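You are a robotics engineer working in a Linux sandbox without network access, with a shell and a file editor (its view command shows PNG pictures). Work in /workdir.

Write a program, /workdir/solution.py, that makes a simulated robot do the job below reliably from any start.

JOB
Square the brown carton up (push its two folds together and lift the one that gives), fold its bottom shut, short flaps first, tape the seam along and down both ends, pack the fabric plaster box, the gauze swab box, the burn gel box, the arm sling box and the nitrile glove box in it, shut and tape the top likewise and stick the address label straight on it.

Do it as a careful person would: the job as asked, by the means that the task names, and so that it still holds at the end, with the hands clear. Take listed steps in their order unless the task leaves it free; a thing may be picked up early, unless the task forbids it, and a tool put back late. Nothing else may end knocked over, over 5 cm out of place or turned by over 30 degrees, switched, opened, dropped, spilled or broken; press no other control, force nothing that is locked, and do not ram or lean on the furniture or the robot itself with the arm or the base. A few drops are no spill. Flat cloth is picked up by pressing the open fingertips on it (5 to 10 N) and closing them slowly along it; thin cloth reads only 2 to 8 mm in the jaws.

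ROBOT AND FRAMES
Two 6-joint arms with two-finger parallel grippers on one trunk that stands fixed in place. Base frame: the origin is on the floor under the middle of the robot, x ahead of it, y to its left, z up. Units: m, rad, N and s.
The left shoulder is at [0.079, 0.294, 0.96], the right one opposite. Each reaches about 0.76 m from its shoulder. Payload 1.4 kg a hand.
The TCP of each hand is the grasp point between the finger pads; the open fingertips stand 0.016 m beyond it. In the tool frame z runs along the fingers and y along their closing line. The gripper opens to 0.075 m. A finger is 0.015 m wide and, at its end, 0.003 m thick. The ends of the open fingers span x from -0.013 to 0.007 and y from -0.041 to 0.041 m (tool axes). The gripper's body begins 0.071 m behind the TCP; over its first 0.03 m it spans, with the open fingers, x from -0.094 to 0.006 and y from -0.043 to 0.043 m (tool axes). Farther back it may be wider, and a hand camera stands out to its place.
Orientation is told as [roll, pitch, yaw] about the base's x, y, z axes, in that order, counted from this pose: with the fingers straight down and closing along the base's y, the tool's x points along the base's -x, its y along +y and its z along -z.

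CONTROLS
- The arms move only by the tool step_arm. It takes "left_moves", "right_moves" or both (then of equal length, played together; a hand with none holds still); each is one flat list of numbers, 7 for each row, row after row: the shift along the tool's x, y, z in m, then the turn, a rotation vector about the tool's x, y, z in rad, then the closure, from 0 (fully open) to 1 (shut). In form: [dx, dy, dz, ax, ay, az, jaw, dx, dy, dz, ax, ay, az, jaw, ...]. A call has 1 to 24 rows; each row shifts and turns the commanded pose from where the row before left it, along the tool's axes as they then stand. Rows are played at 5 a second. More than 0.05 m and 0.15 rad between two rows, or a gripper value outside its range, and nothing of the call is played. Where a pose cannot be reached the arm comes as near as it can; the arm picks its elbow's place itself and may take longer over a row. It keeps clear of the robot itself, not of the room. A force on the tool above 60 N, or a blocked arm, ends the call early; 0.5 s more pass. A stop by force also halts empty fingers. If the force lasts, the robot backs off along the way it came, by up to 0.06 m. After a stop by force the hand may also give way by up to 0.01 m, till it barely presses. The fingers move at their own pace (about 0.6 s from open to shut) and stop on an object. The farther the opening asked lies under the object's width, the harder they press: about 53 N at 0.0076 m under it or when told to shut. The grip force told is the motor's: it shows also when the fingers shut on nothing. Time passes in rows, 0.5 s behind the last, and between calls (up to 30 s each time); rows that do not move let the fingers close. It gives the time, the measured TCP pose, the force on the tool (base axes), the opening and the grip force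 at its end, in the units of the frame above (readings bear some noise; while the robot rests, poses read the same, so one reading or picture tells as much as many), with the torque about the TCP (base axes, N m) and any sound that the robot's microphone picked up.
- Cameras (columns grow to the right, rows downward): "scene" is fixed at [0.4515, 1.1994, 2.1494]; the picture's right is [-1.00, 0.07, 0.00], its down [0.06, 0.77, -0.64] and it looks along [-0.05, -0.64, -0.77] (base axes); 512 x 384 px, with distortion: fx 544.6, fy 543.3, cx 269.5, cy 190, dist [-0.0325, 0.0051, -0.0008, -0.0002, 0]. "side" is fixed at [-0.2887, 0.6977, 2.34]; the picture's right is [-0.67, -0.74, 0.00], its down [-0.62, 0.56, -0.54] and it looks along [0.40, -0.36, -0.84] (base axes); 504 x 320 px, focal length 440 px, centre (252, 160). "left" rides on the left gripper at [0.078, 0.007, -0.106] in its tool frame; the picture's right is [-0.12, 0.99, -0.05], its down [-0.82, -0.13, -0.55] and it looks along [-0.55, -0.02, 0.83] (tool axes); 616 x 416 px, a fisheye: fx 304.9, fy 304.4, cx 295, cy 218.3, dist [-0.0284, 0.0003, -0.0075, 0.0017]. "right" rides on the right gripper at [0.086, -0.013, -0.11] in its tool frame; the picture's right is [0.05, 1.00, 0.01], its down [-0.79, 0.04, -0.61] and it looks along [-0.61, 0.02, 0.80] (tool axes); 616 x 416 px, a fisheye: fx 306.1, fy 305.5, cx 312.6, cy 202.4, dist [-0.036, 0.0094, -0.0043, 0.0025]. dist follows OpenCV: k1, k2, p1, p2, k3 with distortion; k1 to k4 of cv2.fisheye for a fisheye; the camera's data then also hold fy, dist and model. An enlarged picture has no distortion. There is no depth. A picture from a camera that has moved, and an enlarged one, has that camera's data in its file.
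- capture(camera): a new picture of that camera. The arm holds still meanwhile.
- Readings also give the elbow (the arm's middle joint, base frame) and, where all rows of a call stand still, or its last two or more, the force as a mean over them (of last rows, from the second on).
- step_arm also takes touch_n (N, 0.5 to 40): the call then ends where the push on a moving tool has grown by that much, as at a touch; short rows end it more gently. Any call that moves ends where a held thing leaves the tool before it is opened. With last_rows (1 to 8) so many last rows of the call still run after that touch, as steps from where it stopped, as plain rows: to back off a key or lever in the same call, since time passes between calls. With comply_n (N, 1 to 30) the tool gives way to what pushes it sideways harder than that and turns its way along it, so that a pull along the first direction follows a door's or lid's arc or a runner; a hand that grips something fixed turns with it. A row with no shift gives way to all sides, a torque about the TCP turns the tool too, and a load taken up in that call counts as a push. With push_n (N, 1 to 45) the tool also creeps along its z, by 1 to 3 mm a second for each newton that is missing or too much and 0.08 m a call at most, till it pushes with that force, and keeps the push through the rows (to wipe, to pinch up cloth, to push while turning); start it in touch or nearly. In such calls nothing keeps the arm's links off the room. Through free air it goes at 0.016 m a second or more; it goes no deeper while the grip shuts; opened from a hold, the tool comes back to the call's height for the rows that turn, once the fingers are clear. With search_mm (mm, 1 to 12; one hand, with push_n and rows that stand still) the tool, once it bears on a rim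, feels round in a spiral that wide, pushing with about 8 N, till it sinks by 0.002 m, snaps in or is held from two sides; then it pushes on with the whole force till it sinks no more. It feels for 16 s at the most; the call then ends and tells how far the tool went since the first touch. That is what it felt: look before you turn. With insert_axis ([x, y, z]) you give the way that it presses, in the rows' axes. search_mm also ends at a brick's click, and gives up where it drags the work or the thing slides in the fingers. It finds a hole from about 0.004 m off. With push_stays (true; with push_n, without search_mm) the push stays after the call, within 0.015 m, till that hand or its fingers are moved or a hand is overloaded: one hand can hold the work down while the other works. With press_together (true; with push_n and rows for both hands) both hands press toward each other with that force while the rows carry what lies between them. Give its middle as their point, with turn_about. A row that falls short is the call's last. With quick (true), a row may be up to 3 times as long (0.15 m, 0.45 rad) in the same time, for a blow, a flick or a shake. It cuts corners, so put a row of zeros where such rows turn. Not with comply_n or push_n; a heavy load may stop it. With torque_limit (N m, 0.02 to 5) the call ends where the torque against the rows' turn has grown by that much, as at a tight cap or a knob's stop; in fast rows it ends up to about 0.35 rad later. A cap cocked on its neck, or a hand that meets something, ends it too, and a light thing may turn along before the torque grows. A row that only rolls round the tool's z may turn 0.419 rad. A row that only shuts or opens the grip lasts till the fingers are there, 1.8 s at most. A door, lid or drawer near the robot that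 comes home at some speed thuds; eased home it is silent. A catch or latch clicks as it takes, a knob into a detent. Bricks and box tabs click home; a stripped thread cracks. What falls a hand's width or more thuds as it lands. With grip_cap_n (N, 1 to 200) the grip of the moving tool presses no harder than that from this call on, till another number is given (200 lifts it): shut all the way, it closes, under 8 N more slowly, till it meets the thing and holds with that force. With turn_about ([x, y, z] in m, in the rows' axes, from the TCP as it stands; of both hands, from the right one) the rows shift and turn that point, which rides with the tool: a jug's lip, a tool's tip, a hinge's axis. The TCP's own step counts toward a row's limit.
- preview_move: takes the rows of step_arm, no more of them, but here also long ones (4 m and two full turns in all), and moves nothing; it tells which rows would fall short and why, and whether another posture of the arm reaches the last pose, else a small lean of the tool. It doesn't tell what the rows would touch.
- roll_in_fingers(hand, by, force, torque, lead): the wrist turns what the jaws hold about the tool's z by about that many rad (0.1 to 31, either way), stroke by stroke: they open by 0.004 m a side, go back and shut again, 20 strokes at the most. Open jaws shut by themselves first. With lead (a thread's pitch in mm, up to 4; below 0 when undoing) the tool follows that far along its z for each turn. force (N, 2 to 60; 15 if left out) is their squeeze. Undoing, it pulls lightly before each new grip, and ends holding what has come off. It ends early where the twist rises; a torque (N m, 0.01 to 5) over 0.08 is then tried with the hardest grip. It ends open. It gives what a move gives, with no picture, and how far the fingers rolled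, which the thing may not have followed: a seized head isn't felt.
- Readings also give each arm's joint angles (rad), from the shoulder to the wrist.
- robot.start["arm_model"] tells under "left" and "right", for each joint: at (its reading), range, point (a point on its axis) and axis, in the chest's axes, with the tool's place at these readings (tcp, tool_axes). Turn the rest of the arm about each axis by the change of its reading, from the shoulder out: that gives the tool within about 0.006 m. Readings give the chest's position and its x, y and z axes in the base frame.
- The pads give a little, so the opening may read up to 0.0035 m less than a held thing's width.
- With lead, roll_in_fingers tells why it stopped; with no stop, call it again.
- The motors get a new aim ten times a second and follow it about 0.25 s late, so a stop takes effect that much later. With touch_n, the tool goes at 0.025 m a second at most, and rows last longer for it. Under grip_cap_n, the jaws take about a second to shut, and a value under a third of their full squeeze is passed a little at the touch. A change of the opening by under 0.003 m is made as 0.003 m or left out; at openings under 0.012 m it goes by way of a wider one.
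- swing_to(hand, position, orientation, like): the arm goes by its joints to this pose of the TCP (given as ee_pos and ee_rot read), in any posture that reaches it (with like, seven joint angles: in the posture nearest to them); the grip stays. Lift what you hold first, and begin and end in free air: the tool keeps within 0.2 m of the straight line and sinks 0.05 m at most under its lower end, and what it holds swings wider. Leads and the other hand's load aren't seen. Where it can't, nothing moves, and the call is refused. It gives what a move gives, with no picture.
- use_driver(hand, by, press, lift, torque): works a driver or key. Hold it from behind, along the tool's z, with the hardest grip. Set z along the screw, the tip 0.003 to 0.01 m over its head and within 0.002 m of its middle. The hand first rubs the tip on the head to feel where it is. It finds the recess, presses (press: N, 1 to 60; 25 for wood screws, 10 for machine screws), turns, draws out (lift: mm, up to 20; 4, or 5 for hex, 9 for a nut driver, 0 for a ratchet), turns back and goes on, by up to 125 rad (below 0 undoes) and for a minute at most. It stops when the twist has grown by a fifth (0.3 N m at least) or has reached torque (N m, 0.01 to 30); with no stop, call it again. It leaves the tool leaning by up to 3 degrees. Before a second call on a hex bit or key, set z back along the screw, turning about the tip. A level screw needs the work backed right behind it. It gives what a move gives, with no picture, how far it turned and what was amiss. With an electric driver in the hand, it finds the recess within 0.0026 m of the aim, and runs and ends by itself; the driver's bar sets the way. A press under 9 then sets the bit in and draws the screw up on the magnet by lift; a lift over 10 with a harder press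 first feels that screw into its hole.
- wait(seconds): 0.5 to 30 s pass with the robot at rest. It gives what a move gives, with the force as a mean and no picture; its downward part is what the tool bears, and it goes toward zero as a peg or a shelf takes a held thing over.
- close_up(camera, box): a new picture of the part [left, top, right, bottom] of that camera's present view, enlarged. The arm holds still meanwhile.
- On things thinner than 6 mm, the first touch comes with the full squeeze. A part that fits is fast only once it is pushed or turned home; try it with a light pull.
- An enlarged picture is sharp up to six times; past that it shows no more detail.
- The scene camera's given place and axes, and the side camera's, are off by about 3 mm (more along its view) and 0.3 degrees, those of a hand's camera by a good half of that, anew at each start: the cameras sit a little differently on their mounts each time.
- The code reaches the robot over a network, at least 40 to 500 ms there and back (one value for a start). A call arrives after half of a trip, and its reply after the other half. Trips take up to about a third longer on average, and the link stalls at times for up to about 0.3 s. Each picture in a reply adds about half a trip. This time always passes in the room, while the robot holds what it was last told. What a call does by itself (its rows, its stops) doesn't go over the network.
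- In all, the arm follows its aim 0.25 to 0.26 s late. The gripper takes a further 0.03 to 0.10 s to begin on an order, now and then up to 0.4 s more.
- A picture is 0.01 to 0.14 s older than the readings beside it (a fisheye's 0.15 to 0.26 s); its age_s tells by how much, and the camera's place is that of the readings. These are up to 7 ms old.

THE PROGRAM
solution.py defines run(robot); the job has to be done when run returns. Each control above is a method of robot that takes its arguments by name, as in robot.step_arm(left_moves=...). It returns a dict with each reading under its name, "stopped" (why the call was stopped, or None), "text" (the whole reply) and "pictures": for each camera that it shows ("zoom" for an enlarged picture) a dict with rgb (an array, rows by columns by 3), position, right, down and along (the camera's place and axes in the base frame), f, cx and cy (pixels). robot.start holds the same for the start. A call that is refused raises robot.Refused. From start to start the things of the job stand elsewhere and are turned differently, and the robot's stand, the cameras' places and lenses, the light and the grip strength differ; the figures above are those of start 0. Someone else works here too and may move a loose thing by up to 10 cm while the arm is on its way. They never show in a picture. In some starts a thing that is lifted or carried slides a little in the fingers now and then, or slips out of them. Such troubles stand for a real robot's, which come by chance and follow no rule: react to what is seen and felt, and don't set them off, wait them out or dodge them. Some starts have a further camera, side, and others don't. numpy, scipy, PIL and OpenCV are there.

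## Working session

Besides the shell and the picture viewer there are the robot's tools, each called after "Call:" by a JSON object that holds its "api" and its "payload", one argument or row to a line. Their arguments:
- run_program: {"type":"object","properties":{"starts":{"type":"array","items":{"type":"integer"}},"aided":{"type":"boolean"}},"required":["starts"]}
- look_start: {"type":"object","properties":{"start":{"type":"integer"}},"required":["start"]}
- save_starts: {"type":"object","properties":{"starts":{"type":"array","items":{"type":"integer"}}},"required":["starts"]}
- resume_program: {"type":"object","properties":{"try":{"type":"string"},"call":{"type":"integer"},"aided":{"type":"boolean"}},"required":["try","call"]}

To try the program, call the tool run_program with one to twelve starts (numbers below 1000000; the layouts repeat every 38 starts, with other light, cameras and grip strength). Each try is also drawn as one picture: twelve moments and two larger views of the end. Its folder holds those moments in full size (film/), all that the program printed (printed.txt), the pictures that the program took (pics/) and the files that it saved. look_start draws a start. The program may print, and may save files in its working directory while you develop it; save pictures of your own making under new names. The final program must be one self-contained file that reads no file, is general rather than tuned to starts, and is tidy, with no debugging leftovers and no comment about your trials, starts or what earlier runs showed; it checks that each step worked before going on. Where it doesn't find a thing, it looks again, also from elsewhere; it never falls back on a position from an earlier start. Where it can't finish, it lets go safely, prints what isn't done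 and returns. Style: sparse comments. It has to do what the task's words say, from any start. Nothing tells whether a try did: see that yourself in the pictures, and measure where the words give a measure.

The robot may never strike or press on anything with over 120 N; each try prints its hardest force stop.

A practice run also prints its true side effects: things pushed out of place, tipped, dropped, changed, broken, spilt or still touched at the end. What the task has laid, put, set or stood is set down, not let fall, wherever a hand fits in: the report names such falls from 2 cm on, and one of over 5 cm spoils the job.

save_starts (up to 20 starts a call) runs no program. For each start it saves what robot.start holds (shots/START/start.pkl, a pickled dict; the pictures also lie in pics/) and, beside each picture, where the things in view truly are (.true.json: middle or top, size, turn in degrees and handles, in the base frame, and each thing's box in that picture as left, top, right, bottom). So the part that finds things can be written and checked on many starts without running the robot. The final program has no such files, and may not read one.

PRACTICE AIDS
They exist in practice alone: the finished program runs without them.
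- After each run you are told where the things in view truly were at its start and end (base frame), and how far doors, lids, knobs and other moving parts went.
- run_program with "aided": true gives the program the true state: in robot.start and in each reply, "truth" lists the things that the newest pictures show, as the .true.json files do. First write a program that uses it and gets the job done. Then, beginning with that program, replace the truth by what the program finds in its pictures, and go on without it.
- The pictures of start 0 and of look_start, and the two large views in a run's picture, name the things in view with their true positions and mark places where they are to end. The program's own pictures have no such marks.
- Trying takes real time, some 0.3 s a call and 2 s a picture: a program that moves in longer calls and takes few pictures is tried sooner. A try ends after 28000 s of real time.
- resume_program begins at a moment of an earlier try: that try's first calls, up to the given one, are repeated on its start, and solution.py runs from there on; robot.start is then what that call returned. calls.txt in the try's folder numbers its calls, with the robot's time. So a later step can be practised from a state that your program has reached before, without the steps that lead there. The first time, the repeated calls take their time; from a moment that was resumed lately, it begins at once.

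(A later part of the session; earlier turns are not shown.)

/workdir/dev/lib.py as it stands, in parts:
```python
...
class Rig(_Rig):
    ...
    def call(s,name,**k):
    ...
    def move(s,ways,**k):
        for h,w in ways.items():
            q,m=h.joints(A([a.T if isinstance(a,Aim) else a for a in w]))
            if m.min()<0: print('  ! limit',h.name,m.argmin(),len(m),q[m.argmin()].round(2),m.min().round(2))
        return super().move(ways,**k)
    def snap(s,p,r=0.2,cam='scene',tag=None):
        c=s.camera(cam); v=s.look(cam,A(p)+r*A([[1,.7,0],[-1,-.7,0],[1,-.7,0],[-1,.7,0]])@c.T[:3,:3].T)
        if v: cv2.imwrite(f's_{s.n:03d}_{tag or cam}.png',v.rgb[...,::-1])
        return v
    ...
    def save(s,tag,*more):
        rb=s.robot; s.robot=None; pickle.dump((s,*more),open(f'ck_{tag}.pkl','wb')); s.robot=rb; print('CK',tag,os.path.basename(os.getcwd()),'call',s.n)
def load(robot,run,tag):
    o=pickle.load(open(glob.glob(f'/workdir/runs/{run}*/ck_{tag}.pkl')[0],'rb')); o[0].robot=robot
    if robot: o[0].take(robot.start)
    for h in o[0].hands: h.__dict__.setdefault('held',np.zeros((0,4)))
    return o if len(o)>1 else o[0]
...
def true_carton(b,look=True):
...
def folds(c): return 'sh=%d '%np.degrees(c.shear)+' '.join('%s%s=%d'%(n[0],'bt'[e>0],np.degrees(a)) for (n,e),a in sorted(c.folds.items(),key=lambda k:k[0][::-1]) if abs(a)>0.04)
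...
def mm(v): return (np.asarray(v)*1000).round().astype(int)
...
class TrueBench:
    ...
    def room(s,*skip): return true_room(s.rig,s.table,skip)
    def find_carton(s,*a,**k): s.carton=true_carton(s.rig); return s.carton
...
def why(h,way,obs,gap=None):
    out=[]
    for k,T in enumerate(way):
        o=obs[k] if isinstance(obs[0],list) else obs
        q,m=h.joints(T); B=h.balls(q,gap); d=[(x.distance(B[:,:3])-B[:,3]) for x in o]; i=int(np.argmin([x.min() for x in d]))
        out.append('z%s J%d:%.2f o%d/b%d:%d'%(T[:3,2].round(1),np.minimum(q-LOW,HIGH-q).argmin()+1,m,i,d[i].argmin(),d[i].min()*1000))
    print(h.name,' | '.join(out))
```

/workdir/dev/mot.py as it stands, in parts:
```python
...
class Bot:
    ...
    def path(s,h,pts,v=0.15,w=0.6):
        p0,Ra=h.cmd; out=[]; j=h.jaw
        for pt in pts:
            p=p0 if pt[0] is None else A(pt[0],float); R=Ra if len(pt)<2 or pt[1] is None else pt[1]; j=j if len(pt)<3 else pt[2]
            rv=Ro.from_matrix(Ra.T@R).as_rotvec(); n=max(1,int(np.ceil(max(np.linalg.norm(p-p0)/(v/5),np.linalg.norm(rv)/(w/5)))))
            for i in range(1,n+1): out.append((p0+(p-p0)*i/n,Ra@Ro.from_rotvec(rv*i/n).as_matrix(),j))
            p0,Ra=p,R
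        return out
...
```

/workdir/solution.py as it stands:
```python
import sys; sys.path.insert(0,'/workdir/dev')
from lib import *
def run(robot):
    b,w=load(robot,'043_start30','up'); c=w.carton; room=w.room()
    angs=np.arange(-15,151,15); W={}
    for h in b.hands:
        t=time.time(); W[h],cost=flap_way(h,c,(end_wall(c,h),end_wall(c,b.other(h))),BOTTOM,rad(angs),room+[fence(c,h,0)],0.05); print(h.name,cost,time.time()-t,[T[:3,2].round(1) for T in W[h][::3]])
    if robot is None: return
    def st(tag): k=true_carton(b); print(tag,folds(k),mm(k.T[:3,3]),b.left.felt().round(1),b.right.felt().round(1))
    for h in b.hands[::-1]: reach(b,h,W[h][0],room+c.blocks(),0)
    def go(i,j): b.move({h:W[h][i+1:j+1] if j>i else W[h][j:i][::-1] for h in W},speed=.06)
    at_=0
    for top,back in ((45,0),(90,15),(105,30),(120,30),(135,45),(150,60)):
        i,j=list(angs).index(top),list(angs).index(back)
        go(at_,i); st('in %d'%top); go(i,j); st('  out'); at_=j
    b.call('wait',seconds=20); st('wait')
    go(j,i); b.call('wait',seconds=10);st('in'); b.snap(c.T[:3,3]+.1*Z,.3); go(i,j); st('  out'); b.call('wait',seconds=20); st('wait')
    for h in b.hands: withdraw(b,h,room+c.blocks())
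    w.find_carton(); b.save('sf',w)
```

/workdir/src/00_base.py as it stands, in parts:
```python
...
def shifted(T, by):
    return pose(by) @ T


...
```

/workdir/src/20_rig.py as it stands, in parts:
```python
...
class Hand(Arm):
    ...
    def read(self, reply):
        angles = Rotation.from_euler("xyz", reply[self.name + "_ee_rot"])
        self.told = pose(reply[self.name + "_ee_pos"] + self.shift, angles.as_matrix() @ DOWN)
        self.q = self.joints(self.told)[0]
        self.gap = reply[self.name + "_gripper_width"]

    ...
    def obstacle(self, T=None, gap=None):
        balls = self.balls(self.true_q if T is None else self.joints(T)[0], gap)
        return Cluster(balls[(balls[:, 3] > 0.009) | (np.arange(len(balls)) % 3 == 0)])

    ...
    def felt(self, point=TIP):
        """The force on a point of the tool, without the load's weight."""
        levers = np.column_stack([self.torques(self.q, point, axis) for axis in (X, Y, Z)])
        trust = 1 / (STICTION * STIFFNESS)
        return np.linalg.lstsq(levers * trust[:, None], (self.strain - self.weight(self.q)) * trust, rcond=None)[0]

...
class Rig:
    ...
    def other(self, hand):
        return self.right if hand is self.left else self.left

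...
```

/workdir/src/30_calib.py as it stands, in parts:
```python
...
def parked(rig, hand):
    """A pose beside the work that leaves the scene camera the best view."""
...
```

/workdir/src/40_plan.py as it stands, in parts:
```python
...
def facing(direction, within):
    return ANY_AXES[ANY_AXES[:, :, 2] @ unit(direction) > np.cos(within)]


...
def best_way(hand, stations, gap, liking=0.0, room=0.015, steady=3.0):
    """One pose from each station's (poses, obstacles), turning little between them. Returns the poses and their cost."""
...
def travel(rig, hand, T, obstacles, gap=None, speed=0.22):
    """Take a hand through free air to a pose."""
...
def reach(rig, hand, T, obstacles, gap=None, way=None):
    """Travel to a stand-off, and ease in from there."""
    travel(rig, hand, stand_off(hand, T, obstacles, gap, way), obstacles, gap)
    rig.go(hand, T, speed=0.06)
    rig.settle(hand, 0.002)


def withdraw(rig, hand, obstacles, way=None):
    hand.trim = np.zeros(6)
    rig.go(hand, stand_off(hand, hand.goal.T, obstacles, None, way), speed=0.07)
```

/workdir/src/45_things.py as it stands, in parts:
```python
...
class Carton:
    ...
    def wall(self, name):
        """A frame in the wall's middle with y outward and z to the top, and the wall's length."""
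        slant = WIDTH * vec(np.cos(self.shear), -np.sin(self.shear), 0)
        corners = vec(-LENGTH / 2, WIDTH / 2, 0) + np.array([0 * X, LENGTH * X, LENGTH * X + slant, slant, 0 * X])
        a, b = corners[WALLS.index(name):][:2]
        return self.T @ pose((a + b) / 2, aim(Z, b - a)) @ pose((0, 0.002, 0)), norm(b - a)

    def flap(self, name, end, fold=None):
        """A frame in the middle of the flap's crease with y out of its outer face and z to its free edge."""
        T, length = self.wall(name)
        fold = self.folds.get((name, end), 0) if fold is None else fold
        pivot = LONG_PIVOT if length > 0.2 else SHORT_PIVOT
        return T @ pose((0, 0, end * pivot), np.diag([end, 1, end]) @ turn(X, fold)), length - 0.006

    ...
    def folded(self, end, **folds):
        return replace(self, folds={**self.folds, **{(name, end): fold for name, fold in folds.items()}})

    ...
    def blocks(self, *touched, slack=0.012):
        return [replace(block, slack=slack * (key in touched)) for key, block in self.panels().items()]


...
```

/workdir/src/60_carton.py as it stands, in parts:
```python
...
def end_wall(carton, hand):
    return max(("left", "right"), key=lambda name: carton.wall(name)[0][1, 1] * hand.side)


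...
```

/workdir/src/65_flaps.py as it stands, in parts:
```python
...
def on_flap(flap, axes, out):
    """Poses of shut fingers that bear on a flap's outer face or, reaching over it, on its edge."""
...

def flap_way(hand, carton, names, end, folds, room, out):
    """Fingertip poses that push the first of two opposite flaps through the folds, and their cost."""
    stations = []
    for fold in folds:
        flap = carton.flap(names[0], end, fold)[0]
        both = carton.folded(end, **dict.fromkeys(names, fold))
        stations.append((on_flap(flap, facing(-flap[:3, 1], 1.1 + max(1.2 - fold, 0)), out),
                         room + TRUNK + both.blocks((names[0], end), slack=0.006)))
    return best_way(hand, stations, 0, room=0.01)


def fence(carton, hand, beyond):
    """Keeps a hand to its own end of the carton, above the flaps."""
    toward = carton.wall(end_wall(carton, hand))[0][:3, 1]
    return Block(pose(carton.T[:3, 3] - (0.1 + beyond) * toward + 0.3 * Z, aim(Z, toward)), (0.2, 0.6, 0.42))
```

```bash
cd /workdir && cat > dev/t.py <<'E'
from lib import *
b,w=load(None,'043_start30','up'); c=w.carton; room=w.room()
print(c.T, folds(c), w.table)
angs=np.arange(-15,151,15)
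for out in (0.05,0.04):
  for h in b.hands:
    names=(end_wall(c,h),end_wall(c,b.other(h)))
    W,cost=flap_way(h,c,names,BOTTOM,rad(angs),room+[fence(c,h,0)],out); print(cost)
    why(h,W,[room+[fence(c,h,0)]+TRUNK+c.folded(BOTTOM,**dict.fromkeys(names,f)).blocks((names[0],BOTTOM),slack=.006) for f in rad(angs)],0)
print(len(room))
E
cd dev && python3 t.py
```

```text
[[-0.342  0.94   0.001  0.411]
 [ 0.94   0.342  0.    -0.061]
 [-0.     0.001 -1.     0.87 ]
 [ 0.     0.     0.     1.   ]] sh=86  0.744
136.94987351268952
left z[ 0.4 -0.2 -0.9] J6:0.60 o21/b55:6 | z[ 0.4 -0.2 -0.9] J6:0.57 o21/b39:6 | z[ 0.4 -0.2 -0.9] J6:0.55 o21/b39:6 | z[ 0.4 -0.2 -0.9] J6:0.52 o21/b39:6 | z[ 0.4 -0.2 -0.9] J6:0.51 o21/b39:6 | z[ 0.4 -0.2 -0.9] J6:0.49 o21/b3:6 | z[ 0.4 -0.2 -0.9] J6:0.48 o21/b3:6 | z[ 0.4 -0.2 -0.9] J6:0.48 o21/b3:6 | z[ 0.4 -0.2 -0.9] J6:0.48 o21/b0:6 | z[ 0.4 -0.2 -0.9] J6:0.49 o21/b0:6 | z[ 0.1 -0.2 -1. ] J6:0.21 o20/b20:0 | z[ 0.4  0.2 -0.9] J6:0.36 o24/b91:-10
228.03259761546218
right z[ 0.4  0.2 -0.9] J4:0.63 o27/b19:5 | z[ 0.4  0.2 -0.9] J4:0.62 o27/b19:6 | z[ 0.4  0.2 -0.9] J4:0.63 o27/b3:6 | z[ 0.4  0.2 -0.9] J4:0.65 o27/b3:6 | z[ 0.4  0.2 -0.9] J4:0.68 o27/b3:6 | z[ 0.4  0.2 -0.9] J4:0.72 o27/b3:6 | z[ 0.4  0.2 -0.9] J4:0.77 o27/b3:6 | z[ 0.4  0.2 -0.9] J4:0.82 o27/b39:6 | z[ 0.4  0.2 -0.9] J4:0.86 o27/b39:6 | z[ 0.4  0.2 -0.9] J4:0.91 o24/b92:2 | z[ 0.4  0.2 -0.9] J4:0.95 o24/b91:-2 | z[ 0.4  0.  -0.9] J4:0.92 o24/b91:-6
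118.26460549937543
left z[ 0.4  0.  -0.9] J4:0.66 o21/b59:5 | z[ 0.4  0.  -0.9] J4:0.62 o21/b59:6 | z[ 0.4  0.  -0.9] J4:0.60 o21/b39:6 | z[ 0.4  0.  -0.9] J4:0.60 o21/b39:6 | z[ 0.4  0.  -0.9] J4:0.61 o21/b39:6 | z[ 0.4  0.  -0.9] J4:0.64 o21/b39:6 | z[ 0.4  0.  -0.9] J4:0.67 o21/b3:6 | z[ 0.4  0.  -0.9] J4:0.70 o21/b3:6 | z[ 0.4  0.  -0.9] J6:0.74 o21/b3:6 | z[ 0.4  0.  -0.9] J6:0.74 o21/b3:6 | z[ 0.4  0.  -0.9] J6:0.75 o24/b92:3 | z[ 0.4  0.2 -0.9] J6:0.36 o24/b92:-2
117.82533187936578
right z[ 0.4  0.2 -0.9] J4:0.67 o27/b22:6 | z[ 0.4  0.2 -0.9] J4:0.65 o27/b23:6 | z[ 0.4  0.2 -0.9] J4:0.66 o27/b3:6 | z[ 0.4  0.2 -0.9] J4:0.67 o27/b3:6 | z[ 0.4  0.2 -0.9] J4:0.70 o27/b3:6 | z[ 0.4  0.2 -0.9] J4:0.73 o27/b3:6 | z[ 0.4  0.2 -0.9] J4:0.77 o27/b3:6 | z[ 0.4  0.2 -0.9] J4:0.81 o27/b39:6 | z[ 0.4  0.2 -0.9] J4:0.84 o27/b39:6 | z[ 0.4  0.2 -0.9] J4:0.88 o27/b39:6 | z[ 0.4  0.2 -0.9] J4:0.91 o24/b92:1 | z[ 0.4  0.  -0.9] J4:0.88 o24/b91:-3
14
```

View /workdir/start0/pics/000_scene.png

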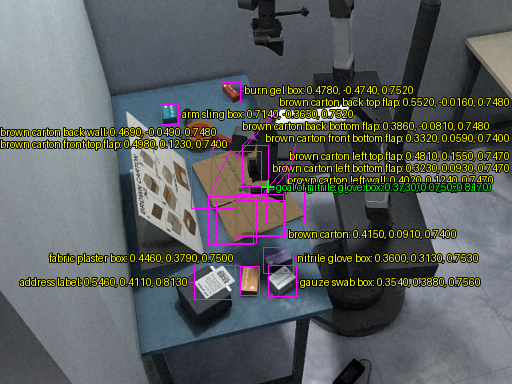

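```bash
cd /workdir && sed -i 's/np.arange(-15,151,15)/np.arange(-15,136,15)/; s/,0.05); print/,0.042); print/; s/,(135,45),(150,60))/,(135,45))/' solution.py && python3 -c "import solution; solution.run(None)"
```

```text
left 10.162273235324259 0.5068995952606201 [array([ 0.4,  0. , -0.9]), array([ 0.4,  0. , -0.9]), array([ 0.4,  0. , -0.9]), array([ 0.4,  0. , -0.9])]
right 10.158346232295235 0.45472121238708496 [array([ 0.4,  0.2, -0.9]), array([ 0.4,  0.2, -0.9]), array([ 0.4,  0.2, -0.9]), array([ 0.4,  0.2, -0.9])]
```

Call:
{"api": "resume_program", "payload": {
  "try": "043_start30",
  "call": 150,
  "aided": true
}}

```text
start 30: the program ran to its end; ended at 240 s after 53 calls; force stops 0; side effects: none; picture: runs/045_start30/film.png
truly, at the start (base frame, m): brown carton middle [0.361, -0.005, 0.746], turned -88.0 degrees; fabric plaster box middle [0.604, -0.515, 0.756], turned -148.0 degrees; brown carton inside top [0.317, -0.007, 0.823], turned -88.0 degrees; gauze swab box middle [0.336, 0.217, 0.762], turned -99.0 degrees; burn gel box middle [0.359, 0.325, 0.758], turned -162.0 degrees; arm sling box middle [0.453, 0.254, 0.758], turned -43.0 degrees; nitrile glove box middle [0.254, -0.473, 0.759], turned 69.0 degrees; address label middle [0.66, 0.171, 0.819], turned -98.0 degrees; red tape gun middle [0.393, -0.344, 0.773], turned -47.0 degrees; brown carton right bottom flap middle [0.282, -0.192, 0.748], turned to -0.0 degrees (shut 90.0, open 0.0); brown carton right wall middle [0.367, -0.19, 0.748], turned to 2.0 degrees (shut 90.0, open 0.0); brown carton back bottom flap middle [0.277, -0.157, 0.754], turned to 0.0 degrees (shut 90.0, open 0.0); brown carton back wall middle [0.366, -0.155, 0.754], turned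 to 178.0 degrees (shut 90.0, open 0.0); brown carton back top flap middle [0.455, -0.152, 0.754], turned to 0.0 degrees (shut 90.0, open 0.0)
truly, at the end (base frame, m): brown carton middle [0.457, -0.005, 0.87], turned 148.0 degrees; fabric plaster box middle [0.604, -0.515, 0.756], turned -148.0 degrees; brown carton inside top [0.416, -0.07, 0.915], turned 148.0 degrees; gauze swab box middle [0.334, 0.222, 0.762], turned -98.0 degrees; burn gel box middle [0.359, 0.325, 0.758], turned -162.0 degrees; arm sling box middle [0.453, 0.254, 0.758], turned -43.0 degrees; nitrile glove box middle [0.254, -0.473, 0.759], turned 69.0 degrees; address label middle [0.66, 0.171, 0.819], turned -98.0 degrees; brown carton right bottom flap middle [0.299, 0.012, 0.955], turned to 5.6 degrees (shut 90.0, open 0.0); brown carton left bottom flap middle [0.483, -0.101, 0.955], turned to 5.7 degrees (shut 90.0, open 0.0); brown carton back bottom flap middle [0.324, -0.084, 0.959], turned to -1.5 degrees (shut 90.0, open 0.0); brown carton front bottom flap middle [0.457, -0.004, 0.959], turned to -1.5 degrees (shut 90.0, open 0.0); brown carton right wall middle [0.297, 0.016, 0.87], turned to 61.8 degrees (shut 90.0, open 0.0); brown carton left wall middle [0.485, -0.104, 0.87], turned to 61.8 degrees (shut 90.0, open 0.0); brown carton back wall middle [0.325, -0.083, 0.87], turned to 118.2 degrees (shut 90.0, open 0.0); brown carton right top flap middle [0.297, 0.016, 0.785], turned to 0.0 degrees (shut 90.0, open 0.0)
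truly, parts that move: brown carton right bottom flap turns from 90 (shut) to 0 (open) degrees: -0 at the start, -0 to 18.6 on the way, 5.6 at the end; brown carton right wall turns from 90 (shut) to 0 (open) degrees: 2 at the start, 2 to 86.4 on the way, 61.8 at the end; brown carton back bottom flap turns from 90 (shut) to 0 (open) degrees: 0 at the start, -7.7 to 0 on the way, -1.5 at the end; brown carton back wall turns from 90 (shut) to 0 (open) degrees: 178 at the start, 93.6 to 178 on the way, 118.2 at the end; brown carton back top flap turns from 90 (shut) to 0 (open) degrees: 0 at the start, 0 to 0.2 on the way, 0.2 at the end; brown carton left bottom flap turns from 90 (shut) to 0 (open) degrees: -0 at the start, -0 to 20 on the way, 5.7 at the end; brown carton front bottom flap turns from 90 (shut) to 0 (open) degrees: 1 at the start, -7.3 to 1 on the way, -1.5 at the end; brown carton left wall turns from 90 (shut) to 0 (open) degrees: 86.4 at the start, 35.7 to 86.4 on the way, 61.8 at the end
left 10.162273235324259 0.5235137939453125 [array([ 0.4,  0. , -0.9]), array([ 0.4,  0. , -0.9]), array([ 0.4,  0. , -0.9]), array([ 0.4,  0. , -0.9])]
right 10.158346232295235 0.4643287658691406 [array([ 0.4,  0.2, -0.9]), array([ 0.4,  0.2, -0.9]), array([ 0.4,  0.2, -0.9]), array([ 0.4,  0.2, -0.9])]
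in 45 sh=84 lb=14 rb=12 [415 -64 870] [-0.6  3.3  1.5] [ 1.  -3.4  1. ]
  out sh=83  [409 -63 870] [-0. -0.  0.] [-0.2  0.1  0.4]
in 90 sh=80 lb=20 rb=18 [416 -69 870] [-2.   6.5  5.7] [ 0.9 -6.   4.7]
  out sh=77 lb=7 rb=5 [406 -72 870] [-0.9  1.   0.3] [ 0.2 -0.4 -0.3]
in 105 sh=58 bb=-7 fb=-5 lb=14 rb=17 [430 -94 870] [-2.   5.   6.2] [ 1.9 -5.   3.9]
  out sh=59 lb=7 rb=6 [421 -90 870] [-0.7  0.9  0.7] [ 0.5 -0.2 -1. ]
in 120 sh=41 bb=-7 fb=-7 lb=11 rb=12 [ 435 -114  870] [-2.9  2.3  6.5] [-0.2 -2.5  4.9]
  out sh=56 lb=6 rb=5 [424 -92 870] [-0.4  0.4  0.3] [ 0.1 -0.1 -0.3]
in 135 sh=37 bb=-5 fb=-4 lb=7 rb=8 [ 438 -115  870] [-3.7  1.8  9.1] [-4.7 -2.8 13.1]
  out sh=48 lb=5 rb=5 [ 428 -100  870] [-0.3  0.2 -0.4] [-0.8 -0.8  2.6]
wait sh=48 lb=5 rb=5 [ 428 -100  870] [-0.3  0.2 -0.5] [-0.6 -0.7  2.5]
in sh=35 bb=-5 fb=-4 lb=6 rb=8 [ 438 -115  870] [-3.8  1.9  9.1] [-4.  -2.2 12.3]
  out sh=47 lb=5 rb=5 [ 431 -102  870] [-0.5  0.2  0.4] [-0.6 -0.7  2.1]
wait sh=47 lb=5 rb=5 [ 431 -102  870] [-0.4  0.3  0.4] [-0.5 -0.7  2. ]
CK sf 045_start30 call 203
```

```bash
cd /workdir && python3 - <<'E'
s=open('src/65_flaps.py').read()
s=s.replace("def flap_way(hand, carton, names, end, folds, room, out):","def flap_way(hand, carton, names, end, folds, room, outs):").replace("for fold in folds:","for fold, out in zip(folds, outs):")
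open('src/65_flaps.py','w').write(s)
E
cat > solution.py <<'E'
import sys; sys.path.insert(0,'/workdir/dev')
from lib import *
def run(robot):
    b,w=load(robot,'043_start30','up'); c=w.carton; room=w.room()
    angs=np.arange(-15,136,15); W={}; outs=np.interp(angs,(75,120),(.064,.044)); N={}
    for h in b.hands:
        N[h]=end_wall(c,h)
        t=time.time(); W[h],cost=flap_way(h,c,(end_wall(c,h),end_wall(c,b.other(h))),BOTTOM,rad(angs),room+[fence(c,h,0)],outs); print(h.name,cost,time.time()-t,[T[:3,2].round(1) for T in W[h][::3]])
    if robot is None: return
    def st(tag): k=true_carton(b); print(tag,folds(k),mm(k.T[:3,3]),b.left.felt().round(1),b.right.felt().round(1),round(b.t))
    for h in b.hands[::-1]: reach(b,h,W[h][0],room+c.blocks(),0)
    F={h:2.0 for h in W}
    def go(i,j):
        if j<i: b.move({h:W[h][j:i][::-1] for h in W},speed=.06); return
        for k in range(i+1,j+1):
            n={h:c.flap(N[h],BOTTOM,rad(angs[k]))[0][:3,1] for h in W}
            b.move({h:[Aim(W[h][k],None,-F[h]*n[h]*(angs[k]>0))] for h in W},speed=.06)
            for h in W: F[h]=np.clip(h.felt()@n[h],1.5,7)
    at_=0
    for top,back in ((30,0),(60,0),(90,15),(120,30),(135,45)):
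        i,j=list(angs).index(top),list(angs).index(back)
        go(at_,i); st('in %d'%top); go(i,j); st('  out'); at_=j
    b.call('wait',seconds=20); st('wait')
    go(j,i); b.call('wait',seconds=20);st('in'); b.snap(c.T[:3,3]+.1*Z,.3); go(i,j); st('  out'); b.call('wait',seconds=20); st('wait')
    for h in b.hands: withdraw(b,h,room+c.blocks())
    w.find_carton(); b.save('sf',w)
E
python3 -c "import solution; solution.run(None)"
```

```text
left 12.264769094952022 0.5328958034515381 [array([ 0.6, -0.2, -0.8]), array([ 0.6, -0.2, -0.8]), array([ 0.6, -0.2, -0.8]), array([ 0.4,  0. , -0.9])]
right 11.401832114451034 0.46993112564086914 [array([ 0.4,  0.2, -0.9]), array([ 0.4,  0.2, -0.9]), array([ 0.4,  0.2, -0.9]), array([ 0.4,  0.2, -0.9])]
```

Call:
{"api": "resume_program", "payload": {
  "try": "043_start30",
  "call": 150,
  "aided": true
}}

```text
start 30: the program ran to its end; ended at 277 s after 80 calls; force stops 0; side effects: none; picture: runs/046_start30/film.png
truly, at the start (base frame, m): brown carton middle [0.361, -0.005, 0.746], turned -88.0 degrees; fabric plaster box middle [0.604, -0.515, 0.756], turned -148.0 degrees; brown carton inside top [0.317, -0.007, 0.823], turned -88.0 degrees; gauze swab box middle [0.336, 0.217, 0.762], turned -99.0 degrees; burn gel box middle [0.359, 0.325, 0.758], turned -162.0 degrees; arm sling box middle [0.453, 0.254, 0.758], turned -43.0 degrees; nitrile glove box middle [0.254, -0.473, 0.759], turned 69.0 degrees; address label middle [0.66, 0.171, 0.819], turned -98.0 degrees; red tape gun middle [0.393, -0.344, 0.773], turned -47.0 degrees; brown carton right bottom flap middle [0.282, -0.192, 0.748], turned to -0.0 degrees (shut 90.0, open 0.0); brown carton right wall middle [0.367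, -0.19, 0.748], turned to 2.0 degrees (shut 90.0, open 0.0); brown carton back bottom flap middle [0.277, -0.157, 0.754], turned to 0.0 degrees (shut 90.0, open 0.0); brown carton back wall middle [0.366, -0.155, 0.754], turned to 178.0 degrees (shut 90.0, open 0.0); brown carton back top flap middle [0.455, -0.152, 0.754], turned to 0.0 degrees (shut 90.0, open 0.0)
truly, at the end (base frame, m): brown carton middle [0.485, -0.031, 0.87], turned 111.0 degrees; fabric plaster box middle [0.604, -0.515, 0.756], turned -148.0 degrees; brown carton inside top [0.413, -0.058, 0.915], turned 111.0 degrees; gauze swab box middle [0.334, 0.222, 0.762], turned -98.0 degrees; burn gel box middle [0.359, 0.325, 0.758], turned -162.0 degrees; arm sling box middle [0.453, 0.254, 0.758], turned -43.0 degrees; nitrile glove box middle [0.254, -0.473, 0.759], turned 69.0 degrees; address label middle [0.66, 0.171, 0.819], turned -98.0 degrees; brown carton left bottom flap middle [0.44, -0.124, 0.925], turned to 78.2 degrees (shut 90.0, open 0.0); brown carton back bottom flap middle [0.338, -0.079, 0.959], turned to -1.5 degrees (shut 90.0, open 0.0); brown carton right bottom flap middle [0.385, 0.014, 0.926], turned to 76.6 degrees (shut 90.0, open 0.0); brown carton front bottom flap middle [0.486, -0.031, 0.959], turned to -1.5 degrees (shut 90.0, open 0.0); brown carton left wall middle [0.451, -0.16, 0.87], turned to 87.4 degrees (shut 90.0, open 0.0); brown carton back wall middle [0.339, -0.079, 0.87], turned to 92.6 degrees (shut 90.0, open 0.0); brown carton right wall middle [0.373, 0.05, 0.87], turned to 87.4 degrees (shut 90.0, open 0.0); brown carton left top flap middle [0.451, -0.16, 0.785], turned to -0.0 degrees (shut 90.0, open 0.0)
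truly, parts that move: brown carton right bottom flap turns from 90 (shut) to 0 (open) degrees: -0 at the start, -0 to 127 on the way, 76.6 at the end; brown carton right wall turns from 90 (shut) to 0 (open) degrees: 2 at the start, 2 to 87.5 on the way, 87.4 at the end; brown carton back bottom flap turns from 90 (shut) to 0 (open) degrees: 0 at the start, -2.3 to 0 on the way, -1.5 at the end; brown carton back wall turns from 90 (shut) to 0 (open) degrees: 178 at the start, 92.5 to 178 on the way, 92.6 at the end; brown carton back top flap turns from 90 (shut) to 0 (open) degrees: 0 at the start, 0 to 0.2 on the way, 0.2 at the end; brown carton left bottom flap turns from 90 (shut) to 0 (open) degrees: -0 at the start, -0 to 129.6 on the way, 78.2 at the end; brown carton front bottom flap turns from 90 (shut) to 0 (open) degrees: 1 at the start, -2.1 to 1 on the way, -1.5 at the end; brown carton left wall turns from 90 (shut) to 0 (open) degrees: 86.4 at the start, 85.3 to 87.5 on the way, 87.4 at the end
left 12.264769094952022 0.5069987773895264 [array([ 0.6, -0.2, -0.8]), array([ 0.6, -0.2, -0.8]), array([ 0.6, -0.2, -0.8]), array([ 0.4,  0. , -0.9])]
right 11.401832114451034 0.483734130859375 [array([ 0.4,  0.2, -0.9]), array([ 0.4,  0.2, -0.9]), array([ 0.4,  0.2, -0.9]), array([ 0.4,  0.2, -0.9])]
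in 30 sh=85 lb=22 rb=23 [413 -62 870] [-1.6  3.7  2.1] [ 0.6 -3.7  2. ] 162
  out sh=85 lb=7 rb=8 [412 -62 870] [-1.1  0.9  0.8] [-0.1 -0.   0.2] 164
in 60 sh=85 bb=-2 lb=59 rb=60 [411 -60 870] [-0.6  2.2  3.4] [ 0.8 -2.6  3.3] 168
  out sh=85 lb=28 rb=28 [411 -60 870] [-0.8  0.5  1.1] [ 0.   0.2 -0.3] 171
in 90 sh=87 lb=92 rb=89 [410 -57 870] [ 0.9 -0.7  2.7] [0.  0.5 2.6] 177
  out sh=87 lb=46 rb=45 [411 -58 870] [-0.6  0.4  0.6] [-0.2 -0.1  0.1] 180
in 120 sh=87 lb=120 rb=112 [411 -58 870] [ 0.5 -2.7  2.4] [-0.8  3.2  2.5] 187
  out sh=87 lb=62 rb=58 [412 -58 870] [ 0.1 -0.3 -0. ] [ 0.1  0.  -0.7] 191
in 135 sh=87 lb=127 rb=125 [413 -58 870] [ 0.5 -2.6  2.5] [-1.7  2.4  3.6] 198
  out sh=87 lb=68 rb=65 [413 -58 870] [ 0.1 -0.1  0.1] [ 0.2 -0.1 -0.8] 202
wait sh=87 lb=68 rb=65 [413 -58 870] [ 0.1 -0.1  0.1] [ 0.2 -0.  -0.9] 223
in sh=87 lb=129 rb=127 [413 -58 870] [ 0.7 -2.8  1.7] [-1.5  2.4  2.9] 250
  out sh=87 lb=78 rb=76 [413 -58 870] [-0.4  0.2  0.3] [-0.  -0.1 -0.6] 253
wait sh=87 lb=78 rb=76 [413 -58 870] [-0.2  0.2  0.1] [ 0.  -0.1 -0.7] 274
CK sf 046_start30 call 230
```

```bash
cd /workdir
cat > solution.py <<'E'
import sys; sys.path.insert(0,'/workdir/dev')
from lib import *
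def run(robot):
    b,w=load(robot,'046_start30','sf'); c=w.carton; room=w.room()
    angs=np.arange(-15,121,15); W={}; outs=np.interp(angs,(75,120),(.06,.05)); N={b.left:'front',b.right:'back'}
    for h in b.hands:
        t=time.time()
        stations=[]
        for fold,out in zip(rad(angs),outs):
            flap=c.flap(N[h],BOTTOM,fold)[0]; flap=shifted(flap,0.05*c.wall(end_wall(c,h))[0][:3,1]*np.interp(fold,(0.5,1.5),(.3,1)))
            both=c.folded(BOTTOM,front=fold,back=fold,left=max(fold,1.5),right=max(fold,1.5))
            obs=room+TRUNK+both.blocks((N[h],BOTTOM),slack=.006)
            if h is b.right: obs=obs+[b.left.obstacle(W[b.left][len(stations)],0)]
            else: obs=obs+[fence(c,h,0.0)]
            stations.append((on_flap(flap,facing(-flap[:3,1],1.1+max(1.2-fold,0)),out),obs))
        W[h],cost=best_way(h,stations,0,room=.01)
        print(h.name,cost,time.time()-t,[T[:3,2].round(1) for T in W[h][::3]])
    if robot is None: return
    def st(tag): k=true_carton(b); print(tag,folds(k),mm(k.T[:3,3]),k.T[:3,0].round(2),b.left.felt().round(1),b.right.felt().round(1),round(b.t))
    for h in b.hands[::-1]: reach(b,h,W[h][0],room+c.blocks(),0)
    F={h:2.0 for h in W}
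    def go(i,j):
        if j<i: b.move({h:W[h][j:i][::-1] for h in W},speed=.06); return
        for k in range(i+1,j+1):
            n={h:c.flap(N[h],BOTTOM,rad(angs[k]))[0][:3,1] for h in W}
            b.move({h:[Aim(W[h][k],None,-F[h]*n[h]*(angs[k]>0))] for h in W},speed=.06)
            for h in W: F[h]=np.clip(h.felt()@n[h],1.5,10)
            st(' %d'%angs[k])
    at_=0
    for top,back in ((120,30),):
        i,j=list(angs).index(top),list(angs).index(back)
        go(at_,i); b.call('wait',seconds=30);b.call('wait',seconds=30);st('in %d'%top); b.snap(c.T[:3,3]+.1*Z,.3);go(i,j); st('  out'); at_=j
    for h in b.hands: withdraw(b,h,room+c.blocks())
    w.find_carton(); b.save('lf',w)
E
python3 -c "import solution; solution.run(None)"
```

```text
left 7.13080404037768 0.4029500484466553 [array([ 0.5, -0.6, -0.6]), array([ 0.5, -0.6, -0.6]), array([ 0.5, -0.6, -0.6]), array([ 0.5, -0.6, -0.6])]
right 7.225891073173392 0.7119674682617188 [array([ 0.4,  0.2, -0.9]), array([ 0.4,  0.2, -0.9]), array([ 0.4,  0.2, -0.9]), array([ 0.4,  0.2, -0.9])]
```

Call:
{"api": "resume_program", "payload": {
  "try": "046_start30",
  "call": 230,
  "aided": true
}}

```text
start 30: the program ran to its end; ended at 371 s after 47 calls; force stops 0; side effects: none; picture: runs/047_start30/film.png
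truly, at the start (base frame, m): brown carton middle [0.361, -0.005, 0.746], turned -88.0 degrees; fabric plaster box middle [0.604, -0.515, 0.756], turned -148.0 degrees; brown carton inside top [0.317, -0.007, 0.823], turned -88.0 degrees; gauze swab box middle [0.336, 0.217, 0.762], turned -99.0 degrees; burn gel box middle [0.359, 0.325, 0.758], turned -162.0 degrees; arm sling box middle [0.453, 0.254, 0.758], turned -43.0 degrees; nitrile glove box middle [0.254, -0.473, 0.759], turned 69.0 degrees; address label middle [0.66, 0.171, 0.819], turned -98.0 degrees; red tape gun middle [0.393, -0.344, 0.773], turned -47.0 degrees; brown carton right bottom flap middle [0.282, -0.192, 0.748], turned to -0.0 degrees (shut 90.0, open 0.0); brown carton right wall middle [0.367, -0.19, 0.748], turned to 2.0 degrees (shut 90.0, open 0.0); brown carton back bottom flap middle [0.277, -0.157, 0.754], turned to 0.0 degrees (shut 90.0, open 0.0); brown carton back wall middle [0.366, -0.155, 0.754], turned to 178.0 degrees (shut 90.0, open 0.0); brown carton back top flap middle [0.455, -0.152, 0.754], turned to 0.0 degrees (shut 90.0, open 0.0)
truly, at the end (base frame, m): brown carton middle [0.471, 0.025, 0.87], turned 145.0 degrees; fabric plaster box middle [0.604, -0.515, 0.756], turned -148.0 degrees; brown carton inside top [0.427, -0.038, 0.914], turned 145.0 degrees; gauze swab box middle [0.334, 0.222, 0.762], turned -98.0 degrees; burn gel box middle [0.359, 0.325, 0.758], turned -162.0 degrees; arm sling box middle [0.453, 0.254, 0.758], turned -43.0 degrees; nitrile glove box middle [0.254, -0.473, 0.759], turned 69.0 degrees; address label middle [0.66, 0.171, 0.819], turned -98.0 degrees; brown carton front bottom flap middle [0.468, 0.021, 0.958], turned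 to 7.3 degrees (shut 90.0, open 0.0); brown carton back bottom flap middle [0.384, -0.096, 0.959], turned to 7.1 degrees (shut 90.0, open 0.0); brown carton right bottom flap middle [0.364, 0.005, 0.925], turned to 76.6 degrees (shut 90.0, open 0.0); brown carton left bottom flap middle [0.487, -0.08, 0.924], turned to 78.1 degrees (shut 90.0, open 0.0); brown carton right wall middle [0.334, 0.026, 0.87], turned to 89.1 degrees (shut 90.0, open 0.0); brown carton back wall middle [0.381, -0.1, 0.87], turned to 90.9 degrees (shut 90.0, open 0.0); brown carton left wall middle [0.518, -0.102, 0.87], turned to 89.1 degrees (shut 90.0, open 0.0); brown carton front top flap middle [0.467, 0.02, 0.781], turned to 8.2 degrees (shut 90.0, open 0.0)
truly, parts that move: brown carton right bottom flap turns from 90 (shut) to 0 (open) degrees: -0 at the start, -0 to 127 on the way, 76.6 at the end; brown carton right wall turns from 90 (shut) to 0 (open) degrees: 2 at the start, 2 to 90 on the way, 89.1 at the end; brown carton back bottom flap turns from 90 (shut) to 0 (open) degrees: 0 at the start, -2.3 to 16.9 on the way, 7.1 at the end; brown carton back wall turns from 90 (shut) to 0 (open) degrees: 178 at the start, 90 to 178 on the way, 90.9 at the end; brown carton back top flap turns from 90 (shut) to 0 (open) degrees: 0 at the start, -10.7 to 0.3 on the way, -0.6 at the end; brown carton left bottom flap turns from 90 (shut) to 0 (open) degrees: -0 at the start, -0 to 129.6 on the way, 78.1 at the end; brown carton front bottom flap turns from 90 (shut) to 0 (open) degrees: 1 at the start, -2.1 to 17.9 on the way, 7.3 at the end; brown carton left wall turns from 90 (shut) to 0 (open) degrees: 86.4 at the start, 85.3 to 90 on the way, 89.1 at the end
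left 7.13080404037768 0.39185619354248047 [array([ 0.5, -0.6, -0.6]), array([ 0.5, -0.6, -0.6]), array([ 0.5, -0.6, -0.6]), array([ 0.5, -0.6, -0.6])]
right 7.225891073173392 0.6380882263183594 [array([ 0.4,  0.2, -0.9]), array([ 0.4,  0.2, -0.9]), array([ 0.4,  0.2, -0.9]), array([ 0.4,  0.2, -0.9])]
 0 sh=87 lb=78 rb=76 [414 -58 870] [-0.35  0.94 -0.  ] [ 0.3 -0.3 -0.5] [ 0.3  0.1 -1.1] 292
 15 sh=88 bb=7 fb=8 lb=78 rb=76 [416 -54 870] [-0.38  0.93  0.  ] [2.2 1.5 0.5] [-1.6 -1.1 -0.4] 293
 30 sh=89 bb=12 fb=12 lb=78 rb=77 [419 -53 870] [-0.44  0.9  -0.  ] [3.9 3.3 2.7] [-3.6 -1.9  2.1] 294
 45 sh=90 bb=13 fb=12 lb=78 rb=77 [421 -49 870] [-0.54  0.84  0.  ] [6.5 4.9 6.4] [-8.  -3.5  9.2] 296
 60 sh=89 bb=14 fb=13 lb=78 rb=78 [424 -48 870] [-0.56  0.83 -0.  ] [ 9.5  4.3 11.1] [-11.5  -4.3  18. ] 297
 75 sh=89 bb=14 fb=14 lb=78 rb=78 bt=-2 [428 -44 870] [-0.6  0.8  0. ] [ 8.5  3.4 12.4] [-10.6  -3.5  22.3] 299
 90 sh=89 bb=15 fb=15 lb=79 rb=79 bt=-8 [437 -37 869] [-0.6  0.8 -0. ] [ 4.4  4.2 14.9] [-5.8 -1.  17. ] 300
 105 sh=89 bb=15 fb=15 lb=79 rb=79 bt=-10 [442 -33 868] [-0.6  0.8  0. ] [-1.1  5.8 16.8] [-2.8  0.  16.7] 301
 120 sh=89 bb=15 fb=15 lb=79 rb=79 bt=-3 [447 -31 868] [-0.6  0.8  0. ] [-3.5  5.2 16.3] [ 0.1  1.1 14.6] 302
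in 120 sh=89 bb=16 fb=17 lb=81 rb=80 bt=-3 [447 -31 868] [-0.6  0.8 -0. ] [-3.4  4.8 16.3] [ 0.3  1.2 13.5] 364
  out sh=89 bb=13 fb=14 lb=79 rb=79 [421 -60 871] [-0.73  0.68 -0.  ] [0.6 2.9 0.6] [-0.9 -2.9 -0.5] 368
CK lf 047_start30 call 277
```

```bash
cd /workdir
cat > solution.py <<'E'
import sys; sys.path.insert(0,'/workdir/dev')
from lib import *
def run(robot):
    b,w=load(robot,'046_start30','sf'); c=w.carton; room=w.room()
    def st(tag): k=true_carton(b); print(tag,folds(k),mm(k.T[:3,3]),h.felt().round(1),round(b.t))
    for h,top in ((b.right,135),(b.left,165)):
        angs=np.arange(60,top+1,15); outs=np.interp(angs,(75,120),(.06,.05)); N=end_wall(c,h)
        t=time.time(); W,cost=flap_way(h,c,(N,),BOTTOM,rad(angs),room,outs); print(h.name,cost,time.time()-t,[T[:3,2].round(1) for T in W[::2]])
        if robot is None: continue
        reach(b,h,W[0],room+c.blocks(),0)
        for hold in ((20,30,60) if top==135 else (1,10,20)):
            b.go(h,*[Aim(T,None,-4*c.flap(N,BOTTOM,rad(a))[0][:3,1]*(a>80)) for T,a in zip(W,angs)],speed=.06)
            for k in range(0,hold,30): b.call('wait',seconds=min(hold,30))
            st('in'); b.go(h,*W[::-1],speed=.06); st(' out')
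        withdraw(b,h,room+c.blocks()); travel(b,h,parked(b,h),room+c.blocks())
    if robot is None: return
    w.find_carton(); b.save('sf',w)
E
python3 -c "import solution; solution.run(None)"
```

```text
right 4.684903028999706 0.24890446662902832 [array([ 0.2,  0. , -1. ]), array([ 0.2,  0. , -1. ]), array([ 0.2,  0. , -1. ])]
left 117.7912199871047 0.25543951988220215 [array([ 0.2,  0. , -1. ]), array([ 0.2,  0. , -1. ]), array([ 0.2,  0. , -1. ]), array([ 0.1,  0.2, -1. ])]
```

Call:
{"api": "resume_program", "payload": {
  "try": "046_start30",
  "call": 230,
  "aided": true
}}

```text
start 30: the program ran to its end; ended at 494 s after 60 calls; force stops 0; side effects: none; picture: runs/048_start30/film.png
truly, at the start (base frame, m): brown carton middle [0.361, -0.005, 0.746], turned -88.0 degrees; fabric plaster box middle [0.604, -0.515, 0.756], turned -148.0 degrees; brown carton inside top [0.317, -0.007, 0.823], turned -88.0 degrees; gauze swab box middle [0.336, 0.217, 0.762], turned -99.0 degrees; burn gel box middle [0.359, 0.325, 0.758], turned -162.0 degrees; arm sling box middle [0.453, 0.254, 0.758], turned -43.0 degrees; nitrile glove box middle [0.254, -0.473, 0.759], turned 69.0 degrees; address label middle [0.66, 0.171, 0.819], turned -98.0 degrees; red tape gun middle [0.393, -0.344, 0.773], turned -47.0 degrees; brown carton right bottom flap middle [0.282, -0.192, 0.748], turned to -0.0 degrees (shut 90.0, open 0.0); brown carton right wall middle [0.367, -0.19, 0.748], turned to 2.0 degrees (shut 90.0, open 0.0); brown carton back bottom flap middle [0.277, -0.157, 0.754], turned to 0.0 degrees (shut 90.0, open 0.0); brown carton back wall middle [0.366, -0.155, 0.754], turned to 178.0 degrees (shut 90.0, open 0.0);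 brown carton back top flap middle [0.455, -0.152, 0.754], turned to 0.0 degrees (shut 90.0, open 0.0)
truly, at the end (base frame, m): brown carton middle [0.481, 0.006, 0.87], turned 102.0 degrees; fabric plaster box middle [0.604, -0.515, 0.756], turned -148.0 degrees; brown carton inside top [0.406, -0.01, 0.915], turned 102.0 degrees; gauze swab box middle [0.334, 0.222, 0.762], turned -98.0 degrees; burn gel box middle [0.359, 0.325, 0.758], turned -162.0 degrees; arm sling box middle [0.453, 0.254, 0.758], turned -43.0 degrees; nitrile glove box middle [0.254, -0.473, 0.759], turned 69.0 degrees; address label middle [0.66, 0.171, 0.819], turned -98.0 degrees; red tape gun middle [0.386, -0.36, 0.773], turned -43.0 degrees
truly, parts that move: brown carton right bottom flap turns from 90 (shut) to 0 (open) degrees: -0 at the start, -0 to 135.7 on the way, 78.6 at the end; brown carton right wall turns from 90 (shut) to 0 (open) degrees: 2 at the start, 2 to 89.4 on the way, 87.4 at the end; brown carton back bottom flap turns from 90 (shut) to 0 (open) degrees: 0 at the start, -1.6 to 0 on the way, -0.5 at the end; brown carton back wall turns from 90 (shut) to 0 (open) degrees: 178 at the start, 90.6 to 178 on the way, 92.6 at the end; brown carton back top flap turns from 90 (shut) to 0 (open) degrees: 0 at the start, 0 to 0.5 on the way, 0.2 at the end; brown carton left bottom flap turns from 90 (shut) to 0 (open) degrees: 78.2 at the start, 78.2 to 135.1 on the way, 81.7 at the end; brown carton front bottom flap turns from 90 (shut) to 0 (open) degrees: -1.5 at the start, -1.5 to -1.4 on the way, -1.4 at the end; brown carton left wall turns from 90 (shut) to 0 (open) degrees: 87.4 at the start, 87.3 to 88.2 on the way, 87.4 at the end
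right 4.684903028999706 0.27048707008361816 [array([ 0.2,  0. , -1. ]), array([ 0.2,  0. , -1. ]), array([ 0.2,  0. , -1. ])]
in sh=87 lb=135 rb=76 [415 -72 870] [-0.4  0.9  0.4] 306
 out sh=87 lb=81 rb=63 [417 -65 870] [ 0.3 -0.2 -0.8] 309
in sh=87 lb=131 rb=78 [419 -77 870] [-0.   1.3 -0.5] 343
 out sh=87 lb=81 rb=76 [420 -77 870] [-0.3 -0.4  0.2] 347
in sh=87 lb=87 rb=87 [ 430 -102  870] [-0.3  0.7 -0.5] 411
 out sh=87 lb=81 rb=76 [430 -94 870] [-0.4 -0.1  0.8] 414
left 117.7912199871047 0.24528050422668457 [array([ 0.2,  0. , -1. ]), array([ 0.2,  0. , -1. ]), array([ 0.2,  0. , -1. ]), array([ 0.1,  0.2, -1. ])]
in sh=89 lb=120 rb=135 [408 -29 904] [-0.3 -1.   3.1] 432
 out sh=88 lb=81 rb=80 [419 -58 870] [ 0.2  0.1 -2. ] 437
in sh=87 lb=98 rb=134 [402 -17 870] [-0.3 -1.   1.9] 451
 out sh=87 lb=81 rb=80 [403 -17 870] [-0.1  0.1 -0.4] 456
in sh=87 lb=103 rb=78 [402   7 870] [ 0.4 -0.6  0.7] 480
 out sh=87 lb=81 rb=78 [406 -11 870] [ 0.3 -0.1 -1.6] 485
  no truth
CK sf 048_start30 call 290
```

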